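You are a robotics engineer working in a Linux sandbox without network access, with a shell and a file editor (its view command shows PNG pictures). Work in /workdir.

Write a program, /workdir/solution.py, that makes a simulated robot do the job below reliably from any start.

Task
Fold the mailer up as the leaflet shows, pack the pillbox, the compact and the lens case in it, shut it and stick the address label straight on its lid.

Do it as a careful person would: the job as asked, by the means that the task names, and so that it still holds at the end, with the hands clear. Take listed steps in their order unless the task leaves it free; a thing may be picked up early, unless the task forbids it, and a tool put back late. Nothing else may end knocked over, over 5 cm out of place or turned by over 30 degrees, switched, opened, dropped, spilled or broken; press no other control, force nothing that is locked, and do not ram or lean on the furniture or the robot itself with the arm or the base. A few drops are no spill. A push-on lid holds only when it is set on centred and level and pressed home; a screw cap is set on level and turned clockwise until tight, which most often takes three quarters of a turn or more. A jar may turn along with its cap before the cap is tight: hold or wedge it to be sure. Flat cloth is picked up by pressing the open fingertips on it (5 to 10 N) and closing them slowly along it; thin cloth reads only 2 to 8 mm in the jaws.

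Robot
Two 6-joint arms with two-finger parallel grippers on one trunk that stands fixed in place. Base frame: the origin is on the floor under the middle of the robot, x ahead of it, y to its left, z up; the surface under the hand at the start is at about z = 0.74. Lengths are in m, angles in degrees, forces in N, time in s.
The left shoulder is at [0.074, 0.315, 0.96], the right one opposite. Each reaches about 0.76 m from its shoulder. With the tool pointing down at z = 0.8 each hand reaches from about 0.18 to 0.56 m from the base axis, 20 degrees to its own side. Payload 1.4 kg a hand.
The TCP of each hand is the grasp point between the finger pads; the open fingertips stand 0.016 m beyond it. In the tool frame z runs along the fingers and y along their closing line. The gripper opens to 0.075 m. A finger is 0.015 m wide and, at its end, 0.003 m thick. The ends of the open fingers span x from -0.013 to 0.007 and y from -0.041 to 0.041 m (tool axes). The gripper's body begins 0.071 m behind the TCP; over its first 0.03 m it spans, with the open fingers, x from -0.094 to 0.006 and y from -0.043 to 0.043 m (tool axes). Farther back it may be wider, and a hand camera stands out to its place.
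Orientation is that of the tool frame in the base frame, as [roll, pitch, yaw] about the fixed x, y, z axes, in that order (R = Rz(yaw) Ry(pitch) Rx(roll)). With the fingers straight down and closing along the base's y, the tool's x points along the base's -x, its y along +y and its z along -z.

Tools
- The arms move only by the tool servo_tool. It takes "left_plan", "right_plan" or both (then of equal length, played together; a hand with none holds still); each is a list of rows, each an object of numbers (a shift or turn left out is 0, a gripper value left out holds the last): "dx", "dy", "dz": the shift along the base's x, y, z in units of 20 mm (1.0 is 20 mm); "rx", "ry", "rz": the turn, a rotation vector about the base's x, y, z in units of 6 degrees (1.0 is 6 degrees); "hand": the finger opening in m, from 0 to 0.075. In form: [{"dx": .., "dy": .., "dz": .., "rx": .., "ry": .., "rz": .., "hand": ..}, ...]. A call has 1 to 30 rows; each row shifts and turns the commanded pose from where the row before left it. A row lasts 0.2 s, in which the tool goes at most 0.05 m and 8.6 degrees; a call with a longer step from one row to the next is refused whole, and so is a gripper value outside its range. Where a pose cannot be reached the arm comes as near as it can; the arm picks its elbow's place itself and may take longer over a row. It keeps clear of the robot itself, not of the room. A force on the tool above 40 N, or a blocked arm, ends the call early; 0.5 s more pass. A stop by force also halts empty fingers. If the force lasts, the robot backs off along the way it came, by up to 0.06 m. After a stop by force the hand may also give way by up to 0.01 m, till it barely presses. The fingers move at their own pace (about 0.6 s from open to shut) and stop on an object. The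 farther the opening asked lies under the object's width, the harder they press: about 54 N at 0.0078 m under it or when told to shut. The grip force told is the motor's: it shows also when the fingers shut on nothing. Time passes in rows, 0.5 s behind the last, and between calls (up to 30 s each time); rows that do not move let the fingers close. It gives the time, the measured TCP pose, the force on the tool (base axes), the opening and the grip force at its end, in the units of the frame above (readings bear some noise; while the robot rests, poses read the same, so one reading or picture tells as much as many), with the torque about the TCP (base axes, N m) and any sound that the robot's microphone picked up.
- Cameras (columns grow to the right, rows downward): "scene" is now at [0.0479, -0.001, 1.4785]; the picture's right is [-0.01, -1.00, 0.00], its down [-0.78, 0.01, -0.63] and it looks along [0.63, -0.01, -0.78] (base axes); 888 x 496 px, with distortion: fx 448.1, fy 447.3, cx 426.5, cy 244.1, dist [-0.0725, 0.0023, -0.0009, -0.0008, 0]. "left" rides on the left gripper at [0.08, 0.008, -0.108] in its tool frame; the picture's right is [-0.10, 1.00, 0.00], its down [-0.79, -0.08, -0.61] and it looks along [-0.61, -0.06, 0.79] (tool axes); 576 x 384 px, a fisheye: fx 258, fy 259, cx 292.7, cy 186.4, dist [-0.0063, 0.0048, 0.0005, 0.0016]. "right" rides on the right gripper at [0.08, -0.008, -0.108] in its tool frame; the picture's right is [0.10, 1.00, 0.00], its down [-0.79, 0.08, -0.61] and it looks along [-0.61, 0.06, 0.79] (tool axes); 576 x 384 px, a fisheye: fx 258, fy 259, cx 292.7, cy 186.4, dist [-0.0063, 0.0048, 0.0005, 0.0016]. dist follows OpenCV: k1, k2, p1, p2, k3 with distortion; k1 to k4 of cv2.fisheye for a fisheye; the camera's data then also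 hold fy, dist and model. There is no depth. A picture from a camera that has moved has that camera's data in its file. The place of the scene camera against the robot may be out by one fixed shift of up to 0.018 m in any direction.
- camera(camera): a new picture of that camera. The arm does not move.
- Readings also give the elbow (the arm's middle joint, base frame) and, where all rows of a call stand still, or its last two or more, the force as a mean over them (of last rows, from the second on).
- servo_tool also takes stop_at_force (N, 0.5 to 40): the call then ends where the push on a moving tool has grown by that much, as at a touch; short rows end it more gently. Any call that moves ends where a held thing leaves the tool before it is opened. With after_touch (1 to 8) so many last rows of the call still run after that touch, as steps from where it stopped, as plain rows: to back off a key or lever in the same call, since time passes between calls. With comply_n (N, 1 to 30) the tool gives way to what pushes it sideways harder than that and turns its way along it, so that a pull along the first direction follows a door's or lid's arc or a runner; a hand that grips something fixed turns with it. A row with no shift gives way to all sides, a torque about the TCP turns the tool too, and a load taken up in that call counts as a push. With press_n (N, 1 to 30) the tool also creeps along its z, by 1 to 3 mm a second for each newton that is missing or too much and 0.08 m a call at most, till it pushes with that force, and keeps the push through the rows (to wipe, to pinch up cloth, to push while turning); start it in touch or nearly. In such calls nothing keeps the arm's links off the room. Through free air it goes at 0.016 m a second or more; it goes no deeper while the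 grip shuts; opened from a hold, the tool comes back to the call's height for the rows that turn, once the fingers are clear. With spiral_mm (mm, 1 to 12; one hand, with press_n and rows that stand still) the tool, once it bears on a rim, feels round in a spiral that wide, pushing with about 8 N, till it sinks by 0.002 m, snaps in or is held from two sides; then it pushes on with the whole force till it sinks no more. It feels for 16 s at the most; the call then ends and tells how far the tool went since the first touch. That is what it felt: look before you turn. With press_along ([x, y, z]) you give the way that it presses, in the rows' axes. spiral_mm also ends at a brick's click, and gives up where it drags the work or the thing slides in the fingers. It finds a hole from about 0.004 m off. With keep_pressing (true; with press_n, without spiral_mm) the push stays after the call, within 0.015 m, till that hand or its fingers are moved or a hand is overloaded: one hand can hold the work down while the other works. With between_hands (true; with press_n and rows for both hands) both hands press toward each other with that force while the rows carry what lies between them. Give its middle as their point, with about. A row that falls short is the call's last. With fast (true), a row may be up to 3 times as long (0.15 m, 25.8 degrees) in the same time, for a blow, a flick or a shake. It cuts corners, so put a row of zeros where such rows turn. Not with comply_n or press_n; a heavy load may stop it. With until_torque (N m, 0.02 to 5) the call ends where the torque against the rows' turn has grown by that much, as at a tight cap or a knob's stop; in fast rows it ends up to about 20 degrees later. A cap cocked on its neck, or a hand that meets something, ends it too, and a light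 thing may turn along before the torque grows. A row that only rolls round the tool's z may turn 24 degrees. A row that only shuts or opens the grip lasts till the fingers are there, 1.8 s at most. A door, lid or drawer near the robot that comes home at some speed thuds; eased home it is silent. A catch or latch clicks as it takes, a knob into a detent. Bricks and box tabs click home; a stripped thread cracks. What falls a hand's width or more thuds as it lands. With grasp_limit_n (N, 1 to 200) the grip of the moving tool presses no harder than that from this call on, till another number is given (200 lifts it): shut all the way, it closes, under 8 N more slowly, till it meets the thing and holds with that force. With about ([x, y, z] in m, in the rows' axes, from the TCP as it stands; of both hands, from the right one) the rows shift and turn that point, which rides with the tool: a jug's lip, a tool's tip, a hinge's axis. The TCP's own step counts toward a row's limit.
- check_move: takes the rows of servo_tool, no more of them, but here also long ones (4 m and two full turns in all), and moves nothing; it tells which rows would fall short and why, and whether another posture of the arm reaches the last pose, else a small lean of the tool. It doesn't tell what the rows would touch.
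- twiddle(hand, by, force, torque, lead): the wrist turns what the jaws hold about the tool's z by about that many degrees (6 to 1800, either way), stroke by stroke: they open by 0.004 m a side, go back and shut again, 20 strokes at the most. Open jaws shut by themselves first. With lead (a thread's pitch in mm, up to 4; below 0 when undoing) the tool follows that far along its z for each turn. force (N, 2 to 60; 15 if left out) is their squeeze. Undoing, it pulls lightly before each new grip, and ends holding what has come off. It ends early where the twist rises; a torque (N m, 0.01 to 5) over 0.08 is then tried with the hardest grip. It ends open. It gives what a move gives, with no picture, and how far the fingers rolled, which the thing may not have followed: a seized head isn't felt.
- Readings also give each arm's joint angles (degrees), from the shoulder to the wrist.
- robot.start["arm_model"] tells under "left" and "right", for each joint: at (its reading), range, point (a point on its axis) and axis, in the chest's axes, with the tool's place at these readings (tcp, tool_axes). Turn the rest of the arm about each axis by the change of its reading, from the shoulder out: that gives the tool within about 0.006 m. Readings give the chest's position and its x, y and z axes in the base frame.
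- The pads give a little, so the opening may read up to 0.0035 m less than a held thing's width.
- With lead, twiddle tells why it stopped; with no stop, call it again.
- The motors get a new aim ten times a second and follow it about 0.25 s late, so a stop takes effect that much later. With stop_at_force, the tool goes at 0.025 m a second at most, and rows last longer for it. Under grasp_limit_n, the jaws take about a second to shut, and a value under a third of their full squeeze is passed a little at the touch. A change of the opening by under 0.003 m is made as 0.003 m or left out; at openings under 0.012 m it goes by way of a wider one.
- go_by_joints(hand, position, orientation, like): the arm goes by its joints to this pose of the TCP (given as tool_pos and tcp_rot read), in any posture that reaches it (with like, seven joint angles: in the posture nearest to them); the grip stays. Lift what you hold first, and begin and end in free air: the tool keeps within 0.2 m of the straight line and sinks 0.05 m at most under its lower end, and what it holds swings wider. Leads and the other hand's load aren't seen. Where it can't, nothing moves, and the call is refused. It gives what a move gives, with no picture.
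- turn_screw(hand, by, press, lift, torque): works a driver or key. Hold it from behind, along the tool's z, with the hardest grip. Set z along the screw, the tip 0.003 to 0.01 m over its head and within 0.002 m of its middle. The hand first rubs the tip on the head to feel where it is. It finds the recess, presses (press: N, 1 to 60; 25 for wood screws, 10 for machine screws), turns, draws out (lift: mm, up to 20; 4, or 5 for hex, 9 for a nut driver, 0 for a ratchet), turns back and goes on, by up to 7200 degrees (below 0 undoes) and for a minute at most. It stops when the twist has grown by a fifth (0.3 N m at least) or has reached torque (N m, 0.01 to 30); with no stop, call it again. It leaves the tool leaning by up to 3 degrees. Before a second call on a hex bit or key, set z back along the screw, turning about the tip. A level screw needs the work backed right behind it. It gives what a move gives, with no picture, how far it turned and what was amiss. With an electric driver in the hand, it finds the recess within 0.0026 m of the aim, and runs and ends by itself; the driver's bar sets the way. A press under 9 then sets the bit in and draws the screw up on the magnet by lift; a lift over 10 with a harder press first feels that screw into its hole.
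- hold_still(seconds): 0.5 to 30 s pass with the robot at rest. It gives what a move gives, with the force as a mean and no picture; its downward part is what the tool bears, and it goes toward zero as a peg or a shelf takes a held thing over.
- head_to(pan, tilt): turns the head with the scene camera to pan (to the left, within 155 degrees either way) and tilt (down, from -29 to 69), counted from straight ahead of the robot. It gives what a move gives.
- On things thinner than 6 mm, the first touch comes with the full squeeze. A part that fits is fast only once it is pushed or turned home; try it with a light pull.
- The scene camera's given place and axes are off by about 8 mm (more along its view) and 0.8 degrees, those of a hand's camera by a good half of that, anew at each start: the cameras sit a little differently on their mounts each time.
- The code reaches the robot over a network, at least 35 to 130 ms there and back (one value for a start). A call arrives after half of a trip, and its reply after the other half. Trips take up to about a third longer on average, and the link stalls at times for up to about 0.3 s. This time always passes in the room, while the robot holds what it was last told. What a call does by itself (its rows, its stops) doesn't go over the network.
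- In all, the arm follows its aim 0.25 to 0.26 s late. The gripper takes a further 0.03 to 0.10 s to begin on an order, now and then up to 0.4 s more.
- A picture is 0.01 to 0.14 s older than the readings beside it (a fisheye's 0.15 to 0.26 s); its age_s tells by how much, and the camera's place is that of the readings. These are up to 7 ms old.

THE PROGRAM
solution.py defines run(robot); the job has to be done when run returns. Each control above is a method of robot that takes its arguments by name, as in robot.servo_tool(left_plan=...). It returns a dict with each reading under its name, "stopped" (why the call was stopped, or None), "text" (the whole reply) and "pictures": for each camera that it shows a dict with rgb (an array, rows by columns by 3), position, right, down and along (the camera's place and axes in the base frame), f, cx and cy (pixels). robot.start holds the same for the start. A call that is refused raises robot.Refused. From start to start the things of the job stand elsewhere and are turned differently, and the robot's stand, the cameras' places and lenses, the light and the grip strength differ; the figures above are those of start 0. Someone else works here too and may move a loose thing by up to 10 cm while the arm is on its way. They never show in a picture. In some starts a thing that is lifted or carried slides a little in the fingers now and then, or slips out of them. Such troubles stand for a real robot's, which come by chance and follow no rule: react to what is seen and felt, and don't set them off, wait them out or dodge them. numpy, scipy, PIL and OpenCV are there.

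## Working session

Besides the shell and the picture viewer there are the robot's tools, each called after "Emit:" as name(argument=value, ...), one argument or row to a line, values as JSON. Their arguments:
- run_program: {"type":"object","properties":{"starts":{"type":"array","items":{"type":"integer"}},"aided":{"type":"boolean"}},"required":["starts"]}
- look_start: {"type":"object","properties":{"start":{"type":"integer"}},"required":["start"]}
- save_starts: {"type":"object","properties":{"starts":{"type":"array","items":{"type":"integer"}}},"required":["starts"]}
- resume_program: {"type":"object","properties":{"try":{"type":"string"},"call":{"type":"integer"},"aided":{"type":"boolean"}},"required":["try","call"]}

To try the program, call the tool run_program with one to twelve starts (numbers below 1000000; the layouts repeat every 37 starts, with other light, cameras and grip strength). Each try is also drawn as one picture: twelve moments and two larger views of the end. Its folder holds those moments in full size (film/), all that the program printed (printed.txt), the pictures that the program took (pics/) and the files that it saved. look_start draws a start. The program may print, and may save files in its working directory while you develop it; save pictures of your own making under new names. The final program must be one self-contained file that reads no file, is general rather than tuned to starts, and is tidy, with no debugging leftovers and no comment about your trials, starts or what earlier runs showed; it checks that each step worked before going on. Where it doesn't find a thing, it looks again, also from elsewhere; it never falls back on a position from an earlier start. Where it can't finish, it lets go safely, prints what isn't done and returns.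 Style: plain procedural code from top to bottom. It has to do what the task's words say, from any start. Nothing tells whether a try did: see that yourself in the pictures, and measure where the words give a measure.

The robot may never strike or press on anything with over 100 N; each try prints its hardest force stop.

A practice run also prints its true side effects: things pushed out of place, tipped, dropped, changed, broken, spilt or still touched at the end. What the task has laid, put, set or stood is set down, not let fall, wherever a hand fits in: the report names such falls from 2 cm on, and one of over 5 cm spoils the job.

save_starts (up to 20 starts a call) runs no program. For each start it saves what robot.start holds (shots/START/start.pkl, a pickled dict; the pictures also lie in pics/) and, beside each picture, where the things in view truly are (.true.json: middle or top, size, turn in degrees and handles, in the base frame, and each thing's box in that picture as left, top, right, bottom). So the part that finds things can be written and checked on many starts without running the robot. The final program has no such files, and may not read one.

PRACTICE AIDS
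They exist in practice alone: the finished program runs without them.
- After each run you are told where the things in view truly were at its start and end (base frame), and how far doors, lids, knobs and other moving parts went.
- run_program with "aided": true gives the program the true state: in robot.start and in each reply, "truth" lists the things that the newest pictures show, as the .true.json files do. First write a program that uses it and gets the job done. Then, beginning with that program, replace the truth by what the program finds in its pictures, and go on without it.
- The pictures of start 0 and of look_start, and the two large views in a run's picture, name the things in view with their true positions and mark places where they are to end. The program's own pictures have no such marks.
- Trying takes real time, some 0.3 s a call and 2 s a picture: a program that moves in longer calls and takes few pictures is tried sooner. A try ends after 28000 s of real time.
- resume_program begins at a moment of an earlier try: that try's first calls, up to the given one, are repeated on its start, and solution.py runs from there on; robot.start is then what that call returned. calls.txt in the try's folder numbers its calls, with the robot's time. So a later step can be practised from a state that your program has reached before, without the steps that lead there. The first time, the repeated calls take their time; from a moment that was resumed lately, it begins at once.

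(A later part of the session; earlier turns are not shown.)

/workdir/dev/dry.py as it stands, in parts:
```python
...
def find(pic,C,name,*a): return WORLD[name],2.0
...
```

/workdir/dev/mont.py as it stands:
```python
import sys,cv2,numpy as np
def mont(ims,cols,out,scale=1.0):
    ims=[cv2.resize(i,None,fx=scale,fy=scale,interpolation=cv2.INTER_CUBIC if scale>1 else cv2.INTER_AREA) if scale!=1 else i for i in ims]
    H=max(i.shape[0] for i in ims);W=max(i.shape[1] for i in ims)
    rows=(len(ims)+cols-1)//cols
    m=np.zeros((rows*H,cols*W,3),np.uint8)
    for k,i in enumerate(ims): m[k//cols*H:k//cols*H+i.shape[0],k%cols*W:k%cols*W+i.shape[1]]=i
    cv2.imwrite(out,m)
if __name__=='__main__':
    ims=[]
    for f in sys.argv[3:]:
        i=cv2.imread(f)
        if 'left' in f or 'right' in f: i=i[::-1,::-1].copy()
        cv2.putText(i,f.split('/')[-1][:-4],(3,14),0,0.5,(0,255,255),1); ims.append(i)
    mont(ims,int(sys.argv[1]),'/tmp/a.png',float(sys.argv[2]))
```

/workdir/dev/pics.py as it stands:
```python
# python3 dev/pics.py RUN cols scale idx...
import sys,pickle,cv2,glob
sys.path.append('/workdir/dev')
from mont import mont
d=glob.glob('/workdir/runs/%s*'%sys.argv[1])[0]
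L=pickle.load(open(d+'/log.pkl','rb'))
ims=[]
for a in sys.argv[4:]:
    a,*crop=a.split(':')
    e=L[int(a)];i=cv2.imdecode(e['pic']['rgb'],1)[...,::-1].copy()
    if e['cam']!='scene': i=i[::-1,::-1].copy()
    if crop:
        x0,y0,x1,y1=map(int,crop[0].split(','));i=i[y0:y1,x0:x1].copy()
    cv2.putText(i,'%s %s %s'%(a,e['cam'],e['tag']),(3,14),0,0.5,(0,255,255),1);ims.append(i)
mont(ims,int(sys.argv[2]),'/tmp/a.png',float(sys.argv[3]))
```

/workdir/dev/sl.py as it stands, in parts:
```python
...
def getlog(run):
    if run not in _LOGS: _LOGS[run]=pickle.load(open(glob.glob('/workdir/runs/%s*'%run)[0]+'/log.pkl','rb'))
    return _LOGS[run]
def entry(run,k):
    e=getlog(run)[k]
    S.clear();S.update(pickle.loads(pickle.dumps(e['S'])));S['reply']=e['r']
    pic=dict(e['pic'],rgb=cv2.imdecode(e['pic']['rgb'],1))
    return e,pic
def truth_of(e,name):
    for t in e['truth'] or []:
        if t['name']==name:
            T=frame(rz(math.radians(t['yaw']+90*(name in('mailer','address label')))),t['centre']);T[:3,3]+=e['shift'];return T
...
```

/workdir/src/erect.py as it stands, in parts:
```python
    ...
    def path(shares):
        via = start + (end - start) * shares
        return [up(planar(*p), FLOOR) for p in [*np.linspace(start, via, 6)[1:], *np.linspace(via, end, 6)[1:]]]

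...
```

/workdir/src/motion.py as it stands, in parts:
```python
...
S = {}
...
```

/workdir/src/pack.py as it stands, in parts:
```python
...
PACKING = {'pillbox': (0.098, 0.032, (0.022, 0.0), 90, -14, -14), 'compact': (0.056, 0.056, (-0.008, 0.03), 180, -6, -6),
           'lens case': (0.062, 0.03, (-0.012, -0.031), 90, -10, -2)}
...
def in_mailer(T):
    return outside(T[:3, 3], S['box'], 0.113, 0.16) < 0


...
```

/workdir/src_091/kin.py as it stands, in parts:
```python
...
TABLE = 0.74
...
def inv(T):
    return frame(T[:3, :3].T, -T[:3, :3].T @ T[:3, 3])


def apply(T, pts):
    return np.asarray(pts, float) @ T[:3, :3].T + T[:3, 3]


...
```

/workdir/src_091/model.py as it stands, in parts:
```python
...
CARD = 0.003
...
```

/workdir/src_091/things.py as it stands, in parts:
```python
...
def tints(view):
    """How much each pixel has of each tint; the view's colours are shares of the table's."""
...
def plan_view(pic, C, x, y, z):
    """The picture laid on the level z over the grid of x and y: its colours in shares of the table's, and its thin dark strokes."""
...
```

```bash
cd /workdir && g=dev/geo.py && sed -n '/def boxv/,/def draw/p' $g | head -70; grep -n "===== packing the lens" -A 22 runs/098_start145/log.txt | cut -c1-220; grep -n "===== shutting" -A 32 runs/098_start140/log.txt | cut -c1-200
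```

```text
def boxv(lo,hi): return np.array([[x,y,z] for x in (lo[0],hi[0]) for y in (lo[1],hi[1]) for z in (lo[2],hi[2])],float)
def cyl(a,b,r,n=10):
    a,b=np.array(a,float),np.array(b,float);d=unit(b-a);u=unit(np.cross(d,(0.3,0.5,0.81)));v=np.cross(d,u)
    c=np.array([u*math.cos(t)+v*math.sin(t) for t in np.arange(n)*2*np.pi/n])*r
    return np.r_[a+c,b+c]
PROFILE=[(-0.003,0),(-0.013,-0.016),(-0.03,-0.036),(-0.052,-0.056),(-0.09,-0.076),(-0.094,-0.087)]
def hand_parts(g):
    P={}
    for s in (1,-1):
        for k,(a,b) in enumerate(zip(PROFILE,PROFILE[1:])):
            P['f%s%d'%('+' if s>0 else '-',k)]=np.array([(x,s*(g/2+t),z) for xm,z in (a,b) for x in (xm,0.007) for t in (0,min(0.003-0.32*z,0.027))])
    P['rail']=boxv((-0.094,-0.048,-0.116),(0.006,0.048,-0.087))
    P['motor']=cyl((-0.044,0,-0.116),(-0.044,0,-0.16),0.03)
    P['cam']=boxv((0.066,-0.02,-0.142),(0.098,0.02,-0.112))
    P['bar']=cyl((-0.02,0,-0.135),(0.075,0,-0.135),0.008,6)
    return P
def arm_parts(h,T,g):
    q,m=tip_ik(h,T);L=links(h,q)
    P={k:apply(T,v) for k,v in hand_parts(g).items()}
    P['j5']=apply(L[4],cyl((-0.04,0,0),(0.033,0,0),0.031))
    P['m5']=apply(L[3],boxv((-0.092,-0.03,0.035),(-0.035,0.03,0.104)))
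    P['l4']=apply(L[3],np.r_[boxv((-0.03,-0.03,-0.02),(0.02,0.03,0.025)),boxv((-0.07,-0.03,0.035),(-0.035,0.03,0.04))])
    P['j4']=apply(L[3],cyl((0,-0.04,0),(0,0.04,0),0.035))
    P['fore']=apply(L[2],cyl((-0.06,0,0.02),(-0.06,0,0.245),0.036))
    P['upper']=apply(L[1],cyl((0,0,0),(0,0,0.264),0.045))
    return P,q,m
def card_parts(B,angles):
    F=panel_frames(angles)
    return {n:apply(B@F[n],[(x,y,z) for x,y in v[3] for z in (-0.0015,0.0015)]) for n,v in PANELS.items()}
def gjk(A,Bv):
    """distance between two convex hulls (0 if they overlap), Frank-Wolfe with exact line search"""
    v=A.mean(0)-Bv.mean(0);lo=0
    for _ in range(60):
        w=A[np.argmin(A@v)]-Bv[np.argmax(Bv@v)];n=np.linalg.norm(v)
        if n<1e-4: return 0.0
        lo=max(lo,w@v/n)
        if n-lo<4e-4: break
        d=w-v;v=v+d*min(1,-(v@d)/(d@d))
    return (lo+np.linalg.norm(v))/2 if lo>0 else 0.0
def nearest(P,Q,n=1,skip=()):
    out=[]
    sp={k:(v.mean(0),np.linalg.norm(v-v.mean(0),axis=1).max()) for k,v in P.items()}
    sq={k:(v.mean(0),np.linalg.norm(v-v.mean(0),axis=1).max()) for k,v in Q.items()}
    c=sorted((np.linalg.norm(sp[a][0]-sq[b][0])-sp[a][1]-sq[b][1],a,b) for a in P for b in Q if a not in skip and b not in skip)
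    for lo,a,b in c:
        if len(out)>=n and lo>out[n-1][0]/1000: break
        out.append((round(float(gjk(P[a],Q[b]))*1000,1),a,b));out.sort()
    return out[:n]
def draw(groups,eye,at,size=(480,360),f=900,tag=''):
178:564/984 ===== packing the lens case 08:09:04
179-566/985 look 105 q 0.43 err [-0.1 -0.3] -0 lid=-3()
180-568/985 spot board 2.53 [565. 359. 750.] 69 err [-0.6  2.6] 3
181-568/985 spot lens case 2.13 [634. 327. 767.] -116 err [0.4 1.6] -2
182-572/993 hover lens case 1.84 [0. 4. 0.] -1.0
183-579/1003 gripped lens case 0.0294 32 True
184-581/1012 SAID stopped in row 29 (left hand): the held thing left the tool; the commanded pose is now the measured one
185-583/1014 TROUBLE the lens case has slipped from the fingers
186-584/1014   pic 109 scene trouble |
187-597/1030 look 110 q 0.44 err [-0.3 -0.3] -0
188-599/1032 look 111 q 0.44 err [-0.5 -0.3] -0 lid=-3()
189-600/1032 packed lens case 1.29 [-25.3  11.5] 109.25 out -4.5
190-601/1035 ===== folding the left wing in 08:09:57
191-611/1050 clamped the tuck flap 0.0022 60.4
192-613/1052   pic 113 scene  | lid=5
193-613/1052 look 113 q 0.37 err [-0.5 -0.1] -0
194-620/1062 >> 114 wing 5 left at [ 69.4 129.9 130.9] off [-5.   4.  -2.9] rot [1.5 1.2 0.2] Fz -0.6 g 0.0429 0.0 [11.6, 5.0, 1.3]
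195-622/1063 >> 115 wing 30 left at [ 58.7 121.1 131.3] off [-1.   1.4 -2.4] rot [0.6 0.6 1. ] Fz -0.2 g 0.0458 0.0 [25.0, 5.0, 1.3]
196-624/1065 >> 116 wing 60 left at [ 49.5 102.9 133.4] off [ 0.6 -0.4 -0. ] rot [-0.3 -0.  -0.1] Fz 2.5 g 0.0541 0.1 [59.0, 5.0, 1.2]
197-626/1067 >> 117 wing 90 left at [ 43.5  74.7 137. ] off [-0.2 -4.9  3.7] rot [-1.4 -0.3 -0.5] Fz -0.5 g 0.0544 0.0 [103.7, 5.1, 1.4]
198-628/1068 >> 118 wing 112 left at [ 43.3  59.1 137.3] off [ 1.3 -5.4  3.9] rot [-1.  -1.  -0.7] Fz -2.4 g 0.0461 0.5 [129.2, 5.1, 1.4]
199-630/1069 >> 119 wing 132 left at [ 48.   54.1 138.6] off [4.6 1.6 5.2] rot [-0.5 -1.2  0.1] Fz 0.4 g 0.0352 0.2 [147.0, 4.9, 1.8]
200-632/1070 >> 120 wing 148 left at [ 46.8  48.3 133.1] off [ 0.8  3.3 -0.2] rot [0.2 0.4 0.3] Fz 0.7 g 0.0243 0.2 [156.1, 4.6, 2.3]
218:673/1139 ===== shutting the lid 08:14:10
219-683/1156 clamped the tuck flap 0.002 52.9
220-685/1157   pic 132 scene  | box 420 30 0 tilt 0
221-685/1157 look 132 q 0.36 err [1.6 0.6] -1
222-691/1167   pic 133 scene twisted | tuck=80 box 422 30 0 tilt 4
223-701/1186   pic 134 left  | box 427 30 0 tilt 0
224-701/1186 >> 134 handed right at [ 36.2 -16.1 178.5] off [-3.6 -2.  -6.7] rot [-0.3  1.  -0.1] Fz 2.8 g 0.0594 0.0 [1.1, 46.2, 94.9]
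225-707/1193 >> 135 edge left at [ 0.  88.9 56.7] off [-2.   2.  -4.6] rot [-0.1 -0.  -0.4] Fz 16.4 g 0.0088 5.0 [1.1, 46.2, 94.9]
226-709/1195 >> 136 bend 95 right at [ 38.1 -14.5 177.5] off [-2.7 -0.4  4.2] rot [ 0.1  0.3 -0.1] Fz 6.9 g 0.0563 0.0 [-0.6, 46.2, 94.9]
227-711/1196 >> 137 bend 112 right at [ 39.8 -16.6 148.4] off [ -4.1  -2.6 -13.5] rot [-0.9  1.5  0.1] Fz 3.6 g 0.0504 0.1 [0.4, 46.1, 94.9]
228-713/1197   pic 138 left  | box 422 30 -5 tilt 0
229-713/1197 >> 138 swing 2 120 right at [ 38.6 -17.6 151.8] off [ 0.5 -3.6 -5.9] rot [-0.8 -0.8  1.1] Fz 4.2 g 0.0363 18.1 [0.7, 35.9, 94.9]
230-715/1198 >> 139 swing 14 122 right at [ 25.  -16.6 150.6] off [ 3.6 -2.5  1.7] rot [-0.8 -1.8  0.6] Fz 5.9 g 0.0363 19.2 [7.1, 28.9, 94.9]
231-717/1200 >> 140 swing 27 122 right at [ 18.5 -15.7 148. ] off [13.  -1.6 12.7] rot [-0.5 -4.  -0.1] Fz 10.2 g 0.0365 20.5 [11.2, 27.1, 94.9]
232-719/1202 >> 141 swing 40 123 right at [ 10.1 -13.9 143.9] off [16.6  0.2 25.3] rot [ 0.8 -4.5 -1.3] Fz 12.1 g 0.0374 24.1 [17.0, 28.1, 94.9]
233-721/1203 >> 142 swing 52 124 right at [  4.5 -11.3 136.5] off [20.8  2.7 32.4] rot [ 1.9 -5.2 -1.2] Fz 14.4 g 0.0381 27.7 [21.8, 41.4, 94.9]
234-723/1205 >> 143 swing 62 124 right at [ -7.5  -9.9 125. ] off [16.   4.1 32.6] rot [ 2.  -5.4 -1. ] Fz 15.3 g 0.0383 28.8 [35.0, 41.2, 94.9]
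235-725/1207 >> 144 swing 69 122 right at [-12.5  -9.4 113.9] off [16.7  4.7 29.4] rot [ 1.8 -6.5 -0.9] Fz 20.3 g 0.0385 30.2 [49.2, 40.0, 94.9]
236-727/1209 >> 145 in 72 right at [ -9.2  -8.  122.6] off [25.5  6.1 37.5] rot [ 2.4 -6.8 -1.3] Fz 19.3 g 0.0394 26.3 [45.8, 23.3, 94.9]
237-729/1211 >> 146 in 75 right at [-71.1 -14.3  70.2] off [-31.9  -0.2 -15.2] rot [0.3 8.6 0.4] Fz 3.3 g 0.0425 1.8 [88.7, -50.6, 94.9]
238-731/1213   pic 147 left  | box 424 31 -4 tilt 0
239-731/1213 >> 147 in 81 right at [-75.3 -15.2  71.6] off [-28.   -1.1  -8.1] rot [-0.   6.4  0.4] Fz 8.5 g 0.0548 0.2 [89.3, -33.8, 94.9]
240-733/1214 >> 148 in 88 right at [-76.6 -16.3  71.2] off [-25.7  -2.2   0.9] rot [0.1 7.  0.2] Fz 21.4 g 0.0594 0.1 [89.4, -23.4, 94.9]
241-738/1224   pic 149 scene  | tuck=-16 box 436 32 -3 tilt 0
242-738/1224 look 149 q 0.46 0.46 err [5.  1.3] -0 lid=62() tuck=99(-16)
243-738/1224 TROUBLE the lid does not stay shut
244-739/1224   pic 150 scene trouble |
245-752/1242 look 151 q 0.46 err [5.3 1.5] -0 lid=62() tuck=98(-16)
246-752/1242 REACH left [-33.9 -16.9 181.7 -68.1 -51.   47.3] [336.7 309.5 943.5]
247-752/1242 TROUBLE a place is out of the left hand's reach
248-753/1242   pic 152 scene trouble |
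249-766/1258 look 153 q 0.46 err [5.3 1.7] 0 lid=62() tuck=98(-16)
250-766/1258 REACH left [-33.9 -17.1 181.6 -67.8 -51.1  47.3] [336.6 309.6 943.5]
```

```bash
cd /workdir && python3 - <<'E'
import glob,re,numpy as np,collections
D=collections.defaultdict(list)
for f in sorted(glob.glob('runs/09[2-8]_*/log.txt')):
    for l in open(f):
        m=re.search(r'>> \d+ (handed|bend \d+|swing \d+ \d+|in \d+) right at \[(.*?)\] off \[(.*?)\].* g ([\d.]+) ([\d.]+)',l)
        if m:
            D[m.group(1)].append((f[5:17],np.linalg.norm([float(x) for x in m.group(3).split()]),float(m.group(4)),float(m.group(5))))
for k,v in D.items():
    print(k,'off',' '.join('%.0f'%x[1] for x in v)); 
    if k.startswith(('swing 2 ','swing 14')): print('   force',' '.join('%.0f'%x[3] for x in v))
print([x[0] for x in D['swing 2 120']])
E
```

```text
handed off 5 3 3 3 6 4 3 3 1 3 8 2 5 4 5 6 4
bend 95 off 11 4 9 6 10 6 5 6 5 7 5 4 7 8 3 7 6
bend 112 off 12 5 6 7 19 5 6 7 6 7 14 5 8 7 4 4 7
swing 2 120 off 8 8 6 6 15 9 7 7 12 4 7 7 15 8 6 8 10
   force 2 1 1 1 2 1 1 1 1 0 18 0 1 1 0 1 3
swing 14 122 off 2 5 4 4 9 4 4 6 8 3 5 6 8 4 2 3 6
   force 2 2 3 3 3 2 2 2 3 2 19 3 3 2 3 3 3
swing 27 122 off 12 5 4 6 12 4 5 4 6 5 18 4 7 7 7 8 6
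swing 40 122 off 9 7 10
swing 52 122 off 10 5 7
swing 62 122 off 10 6 3
swing 69 122 off 10 9 4 8 9 9 6 3 3 6 34 4 4 4 4 8 5
in 72 off 9 4 3 4 13 5 6 7 6 9 46 7 5 5 6 10 4
in 75 off 12 6 7 9 11 9 7 7 5 9 35 14 5 16 13 10 9
in 81 off 16 10 12 12 10 8 7 9 7 13 29 13 6 18 17 11 8
in 88 off 13 10 10 9 7 7 8 8 8 10 26 11 7 11 10 7 7
swing 40 123 off 6 18 7 10 7 9 8 30 4 10 11 11 10 8
swing 52 124 off 4 16 4 8 5 8 7 39 3 8 10 8 7 7
swing 62 124 off 5 6 2 6 4 5 6 37 3 7 6 2 4 5
['093_start123', '094_start132', '095_start129', '096_start123', '097_start124', '098_start131', '098_start135', '098_start137', '098_start138', '098_start139', '098_start140', '098_start141', '098_start142', '098_start144', '098_start145', '098_start146', '098_start147']
```

```bash
cd /workdir && python3 - <<'E'
import glob,re,numpy as np,collections
D=collections.defaultdict(list)
for f in sorted(glob.glob('runs/09[1-8]_*/log.txt')):
    for l in open(f):
        m=re.search(r'>> \d+ (swing \d+|in \d+).* right at \[(.*?)\] off \[(.*?)\].* g ([\d.]+) ([\d.]+)',l)
        if m: D[m.group(1)].append(float(m.group(5)))
for k,v in D.items(): print(k,' '.join('%.0f'%x for x in v))
E
grep -h "packed" runs/098*/log.txt | cut -d' ' -f2- | sort | awk '{printf "%s | ", $0} NR%3==0{print ""}' | cut -c1-220; python3 dev/pics.py 098_start145 2 2.5 109:330,150,560,330 111:330,150,560,330
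```

```text
swing 0 1 2 0 0 0 0 0 1 1 1 0 0 0 0 0 0 1 1
swing 2 1 1 1 1 1 0 1 2 1 2 1 1 1 2 1 1 1 1 0 18 0 1 1 0 1 3
swing 14 3 3 0 2 4 4 0 0 3 2 2 3 3 3 2 2 2 3 2 19 3 3 2 3 3 3
swing 27 3 3 0 3 4 4 0 0 3 3 3 2 3 3 2 3 2 2 2 20 2 3 2 2 3 2
swing 40 3 3 1 2 4 3 0 1 2 3 2 2 3 3 2 2 2 2 2 24 2 2 3 2 2 2
swing 52 3 3 0 2 2 3 0 0 3 1 2 3 3 2 2 2 2 3 3 28 2 2 2 2 2 2
swing 62 4 4 1 3 2 2 0 1 3 2 3 4 4 3 2 3 3 2 3 29 2 3 2 3 3 4
swing 69 4 1 1 4 1 3 1 0 2 0 3 3 3 3 3 4 4 3 4 30 2 3 4 4 4 3
in 72 4 4 1 5 0 4 1 1 4 1 4 4 3 0 4 4 4 4 5 26 1 4 4 5 2 3
in 75 0 0 0 1 0 0 0 1 0 0 1 1 1 0 1 0 4 0 1 2 1 1 1 1 0 1
in 81 1 1 0 1 0 1 0 0 0 0 0 1 1 0 1 0 1 1 1 0 1 1 1 1 1 0
in 88 0 0 0 0 0 0 0 0 0 0 1 0 0 0 0 0 0 0 0 0 0 0 0 0 0 0
packed compact 1.56 [-8.2 29. ] 0.2999999999999999 out -13.8 | packed compact 1.69 [-5.9 30. ] -0.10000000000000032 out -15.0 | packed compact 2.12 [-2.7 32.1] -2.4000000000000004 out -12.9 | 
packed compact 2.16 [-5.4 29.9] 0.8499999999999999 out -15.1 | packed compact 2.19 [-5.3 30. ] 0.49999999999999983 out -15.0 | packed compact 2.31 [-1.7 30. ] -0.55 out -15.0 | 
packed compact 2.50 [ 4.8 37.2] 1.9 out -7.8 | packed compact 2.69 [ 2.3 30.1] 1.2499999999999996 out -14.9 | packed compact 2.78 [ 7.7 31.1] 0.6000000000000001 out -13.9 | 
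packed compact 2.79 [-0.3 33. ] 0.5499999999999999 out -12.0 | packed compact 2.96 [ 2.2 28. ] -0.3999999999999998 out -17.0 | packed compact 3.01 [ 2.4 29.9] -2.7500000000000004 out -15.1 | 
packed lens case 1.08 [ -8.3 -32.5] 87.45 out -9.5 | packed lens case 1.29 [-25.3  11.5] 109.25 out -4.5 | packed lens case 1.39 [-14.3 -33.9] -95.05 out -8.2 | 
packed lens case 1.54 [-15.3 -30.9] 91.00000000000003 out -11.1 | packed lens case 1.56 [-11.2 -29.6] -92.80000000000001 out -12.4 | packed lens case 1.61 [-13.8 -30.1] -90.05000000000001 out -11.9 | 
packed lens case 1.62 [-14.9 -31. ] -89.35000000000001 out -11.0 | packed lens case 1.64 [ -8.5 -17.3] -112.19999999999997 out -20.5 | packed lens case 1.67 [-11.6 -33.5] 95.25 out -8.6 | 
packed lens case 1.71 [-15.1 -25.9] 92.7 out -16.1 | packed lens case 1.78 [-12.1 -31. ] -94.10000000000001 out -11.1 | packed lens case 1.91 [-12.3 -31.3] 94.35000000000001 out -10.7 | 
packed pillbox 2.07 [32.  -1.3] 87.7 out -22.3 | packed pillbox 2.09 [33.  -0.8] 89.3 out -23.0 | packed pillbox 2.10 [31.  -1.5] 86.14999999999999 out -21.8 | 
packed pillbox 2.16 [29.  1.] 87.9 out -22.7 | packed pillbox 2.40 [27.   3.1] 91.3 out -20.6 | packed pillbox 2.47 [32.  -7.8] 87.85000000000001 out -15.8 | 
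packed pillbox 2.53 [27.  -1.2] 88.5 out -22.5 | packed pillbox 2.57 [31.  -5.1] -89.25 out -18.7 | packed pillbox 2.57 [31.  -5.2] 85.70000000000002 out -18.1 | 
packed pillbox 2.60 [33.  -2.1] -92.75 out -21.4 | packed pillbox 2.64 [33.7 -6.6] -91.65 out -17.1 | packed pillbox 2.69 [29.  -0.2] 89.55 out -23.7 | 
```

View /tmp/a.png

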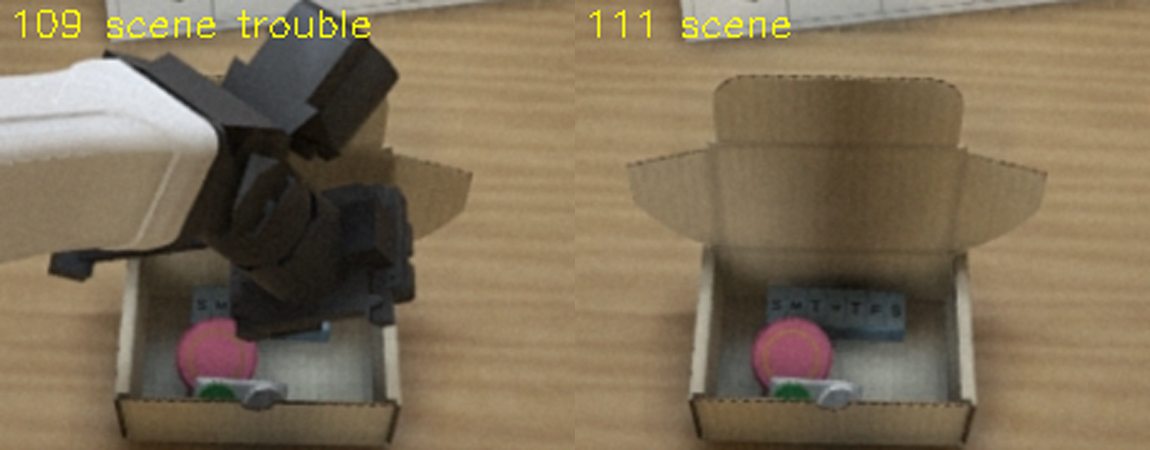

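```bash
cd /workdir && grep -n "===== packing the lens" -A 48 runs/098_start138/log.txt | cut -c1-170 | grep -v " look " | head -42; cat dev/sl.py | head -60
```

```text
161:512/877 ===== packing the lens case 08:06:36
163-516/878 spot board 2.48 [643. 331. 750.] 80 
164-516/878 spot lens case 2.03 [718. 316. 767.] -102 err [ 8.8 -8.6] -4
165-520/887 hover lens case 0.28 [ 13. -32.   0.] -10.0
166-520/887 TROUBLE the lens case was moved
167-521/887   pic 100 scene trouble |
170-538/905 spot board 2.47 [643. 331. 750.] 80 
171-538/905 spot lens case 2.04 [666. 350. 767.] -104 err [ 9.8 -6.6] -4
172-542/914 hover lens case 1.86 [ 5. -2.  0.] -3.5
173-549/923 gripped lens case 0.0619 32 False
175-563/942 spot board 2.60 [643. 331. 750.] 80 
176-563/942 spot lens case 1.71 [405. 185. 757.] -177 err [2.8 2.4] -3
177-567/950 hover lens case 3.42 [-1.  0.  0.] 1.5
178-574/959 gripped lens case 0.0291 26 True
180-581/970   pic 111 left held |
181-586/978 empty 0.0008
183-591/983 spot board 2.59 [643. 331. 750.] 80 
184-591/983 spot lens case 0.66 [415. -28. 757.] 86 err [-1.2  2.4] -8
185-593/988 spot lens case 1.78 [423. -24. 757.] 78 err [6.8 6.4] -15
186-594/995 SAID the left forearm leant on something, up to 8 N
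187-595/996 SAID the left forearm leant on something, up to 5 N
188-596/997 SAID the left forearm leant on something, up to 7 N
189-597/997   pic 116 left  | box 424 18 -1 tilt 0
190-597/997 hover lens case 1.70 [-10. -10.   0.] 12.0
191-598/999 SAID the left forearm leant on something, up to 7 N
192-599/1000 SAID the left forearm leant on something, up to 8 N
193-599/1000 SAID stopped in row 2 (left hand): the arm was blocked (forearm on something outside); the commanded pose is now the measured one
194-601/1003 SAID the left forearm leant on something, up to 10 N
195-602/1008 gripped lens case 0.0004 26 True
196-602/1008 TROUBLE the lens case was missed
197-603/1008   pic 117 scene trouble | lid=-4
200-619/1026 packed lens case 1.08 [ -8.3 -32.5] 87.45 out -9.5
201-620/1029 ===== folding the left wing in 08:09:44
202-630/1043 clamped the tuck flap 0.0021 49.7
203-632/1045   pic 121 scene  | tuck=3 lid=4 box 426 18 -1 tilt 0
205-638/1054 >> 122 wing 5 left at [ 72.6 125.9 132.5] off [-1.8  0.  -1.2] rot [ 0.4  0.1 -0. ] Fz 0.3 g 0.0431 0.0 [12.4, 4.3, 2.8]
206-640/1056 >> 123 wing 30 left at [ 63.7 118.3 134.1] off [ 4.  -1.4  0.5] rot [-0.1 -1.1 -0.1] Fz -0.5 g 0.0458 0.1 [23.7, 4.3, 2.6]
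207-642/1057 >> 124 wing 60 left at [ 54.8 103.6 132.8] off [ 5.9  0.3 -0.7] rot [-0.6 -1.   0.2] Fz 3.2 g 0.0534 0.1 [53.9, 4.3, 2.3]
208-644/1058 >> 125 wing 90 left at [ 35.4  75.1 128.6] off [-8.4 -4.5 -4.7] rot [-0.7  1.5 -0.7] Fz -0.5 g 0.0538 0.3 [101.9, 4.5, 2.2]
209-646/1060 >> 126 wing 112 left at [ 37.7  61.4 137.2] off [-4.2 -3.1  3.8] rot [-0.6  0.3 -0.6] Fz -2.5 g 0.046 0.9 [123.1, 4.4, 2.2]
# dev only: load the src modules
import sys,pickle,json,glob,time
sys.path.append('/workdir/dev')
from mont import mont
ORDER=['kin','cam','model','tips','motion','flat','card','things','look','erect','pack','shut','label','main']
import os
for _f in ORDER:
    if os.path.exists(f'/workdir/src/{_f}.py'): exec(compile(open(f'/workdir/src/{_f}.py').read(),f'/workdir/src/{_f}.py','exec'))
np.set_printoptions(precision=1,suppress=True,linewidth=200)
LAY=pickle.load(open('/workdir/dev/lay.pkl','rb'))
def note(*a): pass
class R: pass
def start(i):
    r=R();r.start=pickle.load(open('/workdir/shots/%d/start.pkl'%i,'rb'));begin(r);return r.start['pictures']['scene']
_LOGS={}
def getlog(run):
    if run not in _LOGS: _LOGS[run]=pickle.load(open(glob.glob('/workdir/runs/%s*'%run)[0]+'/log.pkl','rb'))
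    return _LOGS[run]
def entry(run,k):
    e=getlog(run)[k]
    S.clear();S.update(pickle.loads(pickle.dumps(e['S'])));S['reply']=e['r']
    pic=dict(e['pic'],rgb=cv2.imdecode(e['pic']['rgb'],1))
    return e,pic
def truth_of(e,name):
    for t in e['truth'] or []:
        if t['name']==name:
            T=frame(rz(math.radians(t['yaw']+90*(name in('mailer','address label')))),t['centre']);T[:3,3]+=e['shift'];return T
def draw_edges(pic,C,B,angles,scale=3,crop=(330,170,620,400)):
    im=cv2.resize(pic['rgb'],None,fx=scale,fy=scale,interpolation=cv2.INTER_CUBIC)
    P=card_edges(angles,apply(inv(B),C[:3,3]))[0]
    for u in project(pic,C,apply(B,P)): cv2.circle(im,tuple(np.round((u+0.5)*scale-0.5).astype(int)),1,(255,0,0),-1)
    x0,y0,x1,y1=[c*scale for c in crop];return im[y0:y1,x0:x1]
```

```bash
cd /workdir && cat > dev/t38.py <<'E'
# in-mailer scores, present and absent
exec(open('/workdir/dev/sl.py').read())
import re
from multiprocessing import Pool
def one(run):
    out=[]
    L=getlog(run)
    log=open(glob.glob('/workdir/runs/%s*'%run)[0]+'/log.txt').read()
    marks={m.group(2):int(m.group(1)) for m in re.finditer(r'(\d+)/\d+ ===== (.*) \d\d:',log)}
    if 'packing the pillbox' not in marks: return out
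    a,b=marks['packing the pillbox'],marks.get('folding the left wing in',9999)
    for k,e in enumerate(L):
        if e['cam']!='scene' or e['tag'] or not a<=e['call']<=b or e['r']['left_tool_pos'][2]<1.0: continue
        e,pic=entry(run,k)
        for name in PACKING:
            G=truth_of(e,name)
            T,s=find(pic,S['scene'],name,TABLE+CARD,S['box'][:2,3],0.06,' in the mailer')
            there=None if G is None else bool(in_mailer(G))
            out.append((name,there,s*bool(in_mailer(T)),run,k))
    return out
runs=[os.path.basename(r) for r in sorted(glob.glob('/workdir/runs/09[18]_*')+glob.glob('/workdir/runs/086_*'))]
with Pool(8) as p: R=sum(p.map(one,runs),[])
for name in PACKING:
    for there in (True,False,None):
        v=sorted((r[2],r[3],r[4]) for r in R if r[0]==name and r[1] is there)
        if v: print(name,there,len(v),'low',[('%.2f'%s,r[-3:],k) for s,r,k in v[:5]] if there else '','high',[('%.2f'%s,r[-3:],k) for s,r,k in v[-4:]])
E
nproc; time python3 dev/t38.py; python3 dev/pics.py 098_start138 2 2.5 113:330,150,560,330 112:330,150,560,330
```

```text
2
pillbox True 329 low [('1.09', '141', 97), ('1.09', '141', 100), ('1.09', '141', 99), ('1.10', '141', 101), ('1.11', '141', 98)] high [('2.69', '139', 98), ('2.69', '139', 99), ('2.70', '139', 94), ('2.72', '130', 83)]
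pillbox False 142 low  high [('0.49', '128', 87), ('0.49', '128', 86), ('0.49', '128', 85), ('0.51', '128', 84)]
compact True 202 low [('1.42', '138', 113), ('1.44', '138', 114), ('1.45', '138', 112), ('1.49', '138', 119), ('1.49', '138', 120)] high [('3.00', '146', 105), ('3.01', '146', 106), ('3.02', '146', 107), ('3.02', '146', 109)]
compact False 269 low  high [('0.01', '142', 93), ('0.01', '119', 107), ('0.01', '119', 105), ('0.01', '119', 99)]
lens case True 55 low [('0.84', '138', 113), ('0.88', '138', 114), ('0.92', '138', 112), ('0.99', '138', 119), ('1.03', '138', 118)] high [('1.78', '135', 109), ('1.80', '135', 108), ('1.91', '131', 105), ('1.91', '131', 106)]
lens case False 416 low  high [('0.67', '126', 98), ('0.67', '138', 88), ('0.68', '138', 94), ('0.68', '138', 87)]
real	2m25.799s
user	4m21.641s
sys	0m20.577s
```

View /tmp/a.png

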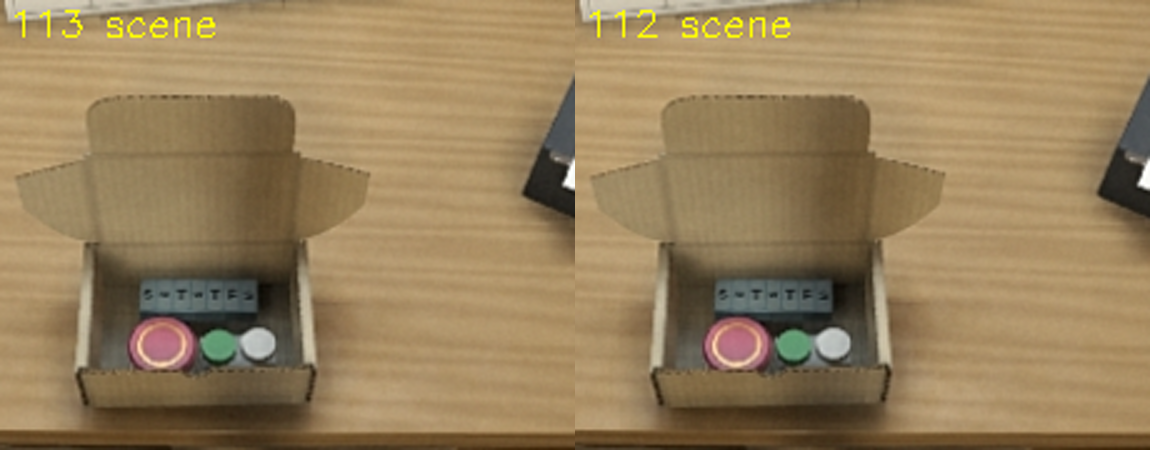

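```bash
cd /workdir && cat > dev/t39.py <<'E'
exec(open('/workdir/dev/sl.py').read())
rows=[]
for run,k in (('098_start138',113),('098_start138',88),('091_start126',98),('098_start131',105),('098_start141',97)):
    e,pic=entry(run,k)
    B=S['box'];line=np.arange(-80,81)*0.001
    v=plan_view(pic,S['scene'],B[0,3]+line,B[1,3]+line,TABLE+CARD+0.017)
    t=tints(v)
    T,s=find(pic,S['scene'],'lens case',TABLE+CARD,B[:2,3],0.06,' in the mailer')
    i,j=np.round((apply(T,(0.016,0,0))[:2]-B[:2,3])*1000).astype(int)+80
    print(run,k,'%.2f'%s,(inv(B)@T)[:2,3]*1000,np.round(v[i,j,:3],2).tolist(),'%.2f'%t['green'][i,j])
    f=lambda a:np.repeat(np.clip(a*255,0,255).astype(np.uint8)[::-1,::-1,None],3,2)
    rows.append(np.vstack([np.clip(v[::-1,::-1,:3]*128,0,255).astype(np.uint8),f(t['green']),f(t['white']/1.5),f(t['slate'])]))
cv2.imwrite('/tmp/a.png',cv2.resize(np.hstack(rows),None,fx=1.3,fy=1.3)[...,::-1])
E
python3 dev/t39.py
```

```text
098_start138 113 0.84 [-15.8 -33.1] [0.5899999737739563, 1.149999976158142, 1.25] 0.36
098_start138 88 0.67 [ -8.9 -28. ] [0.6000000238418579, 0.6700000166893005, 0.7599999904632568] 0.17
091_start126 98 0.67 [ 17.1 -63. ] [0.5199999809265137, 0.5799999833106995, 0.6399999856948853] 0.21
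098_start131 105 1.91 [-15.6 -30.2] [0.6000000238418579, 1.2999999523162842, 1.3300000429153442] 0.54
098_start141 97 0.38 [ 10.6 -48.7] [0.49000000953674316, 0.550000011920929, 0.6499999761581421] 0.19
```

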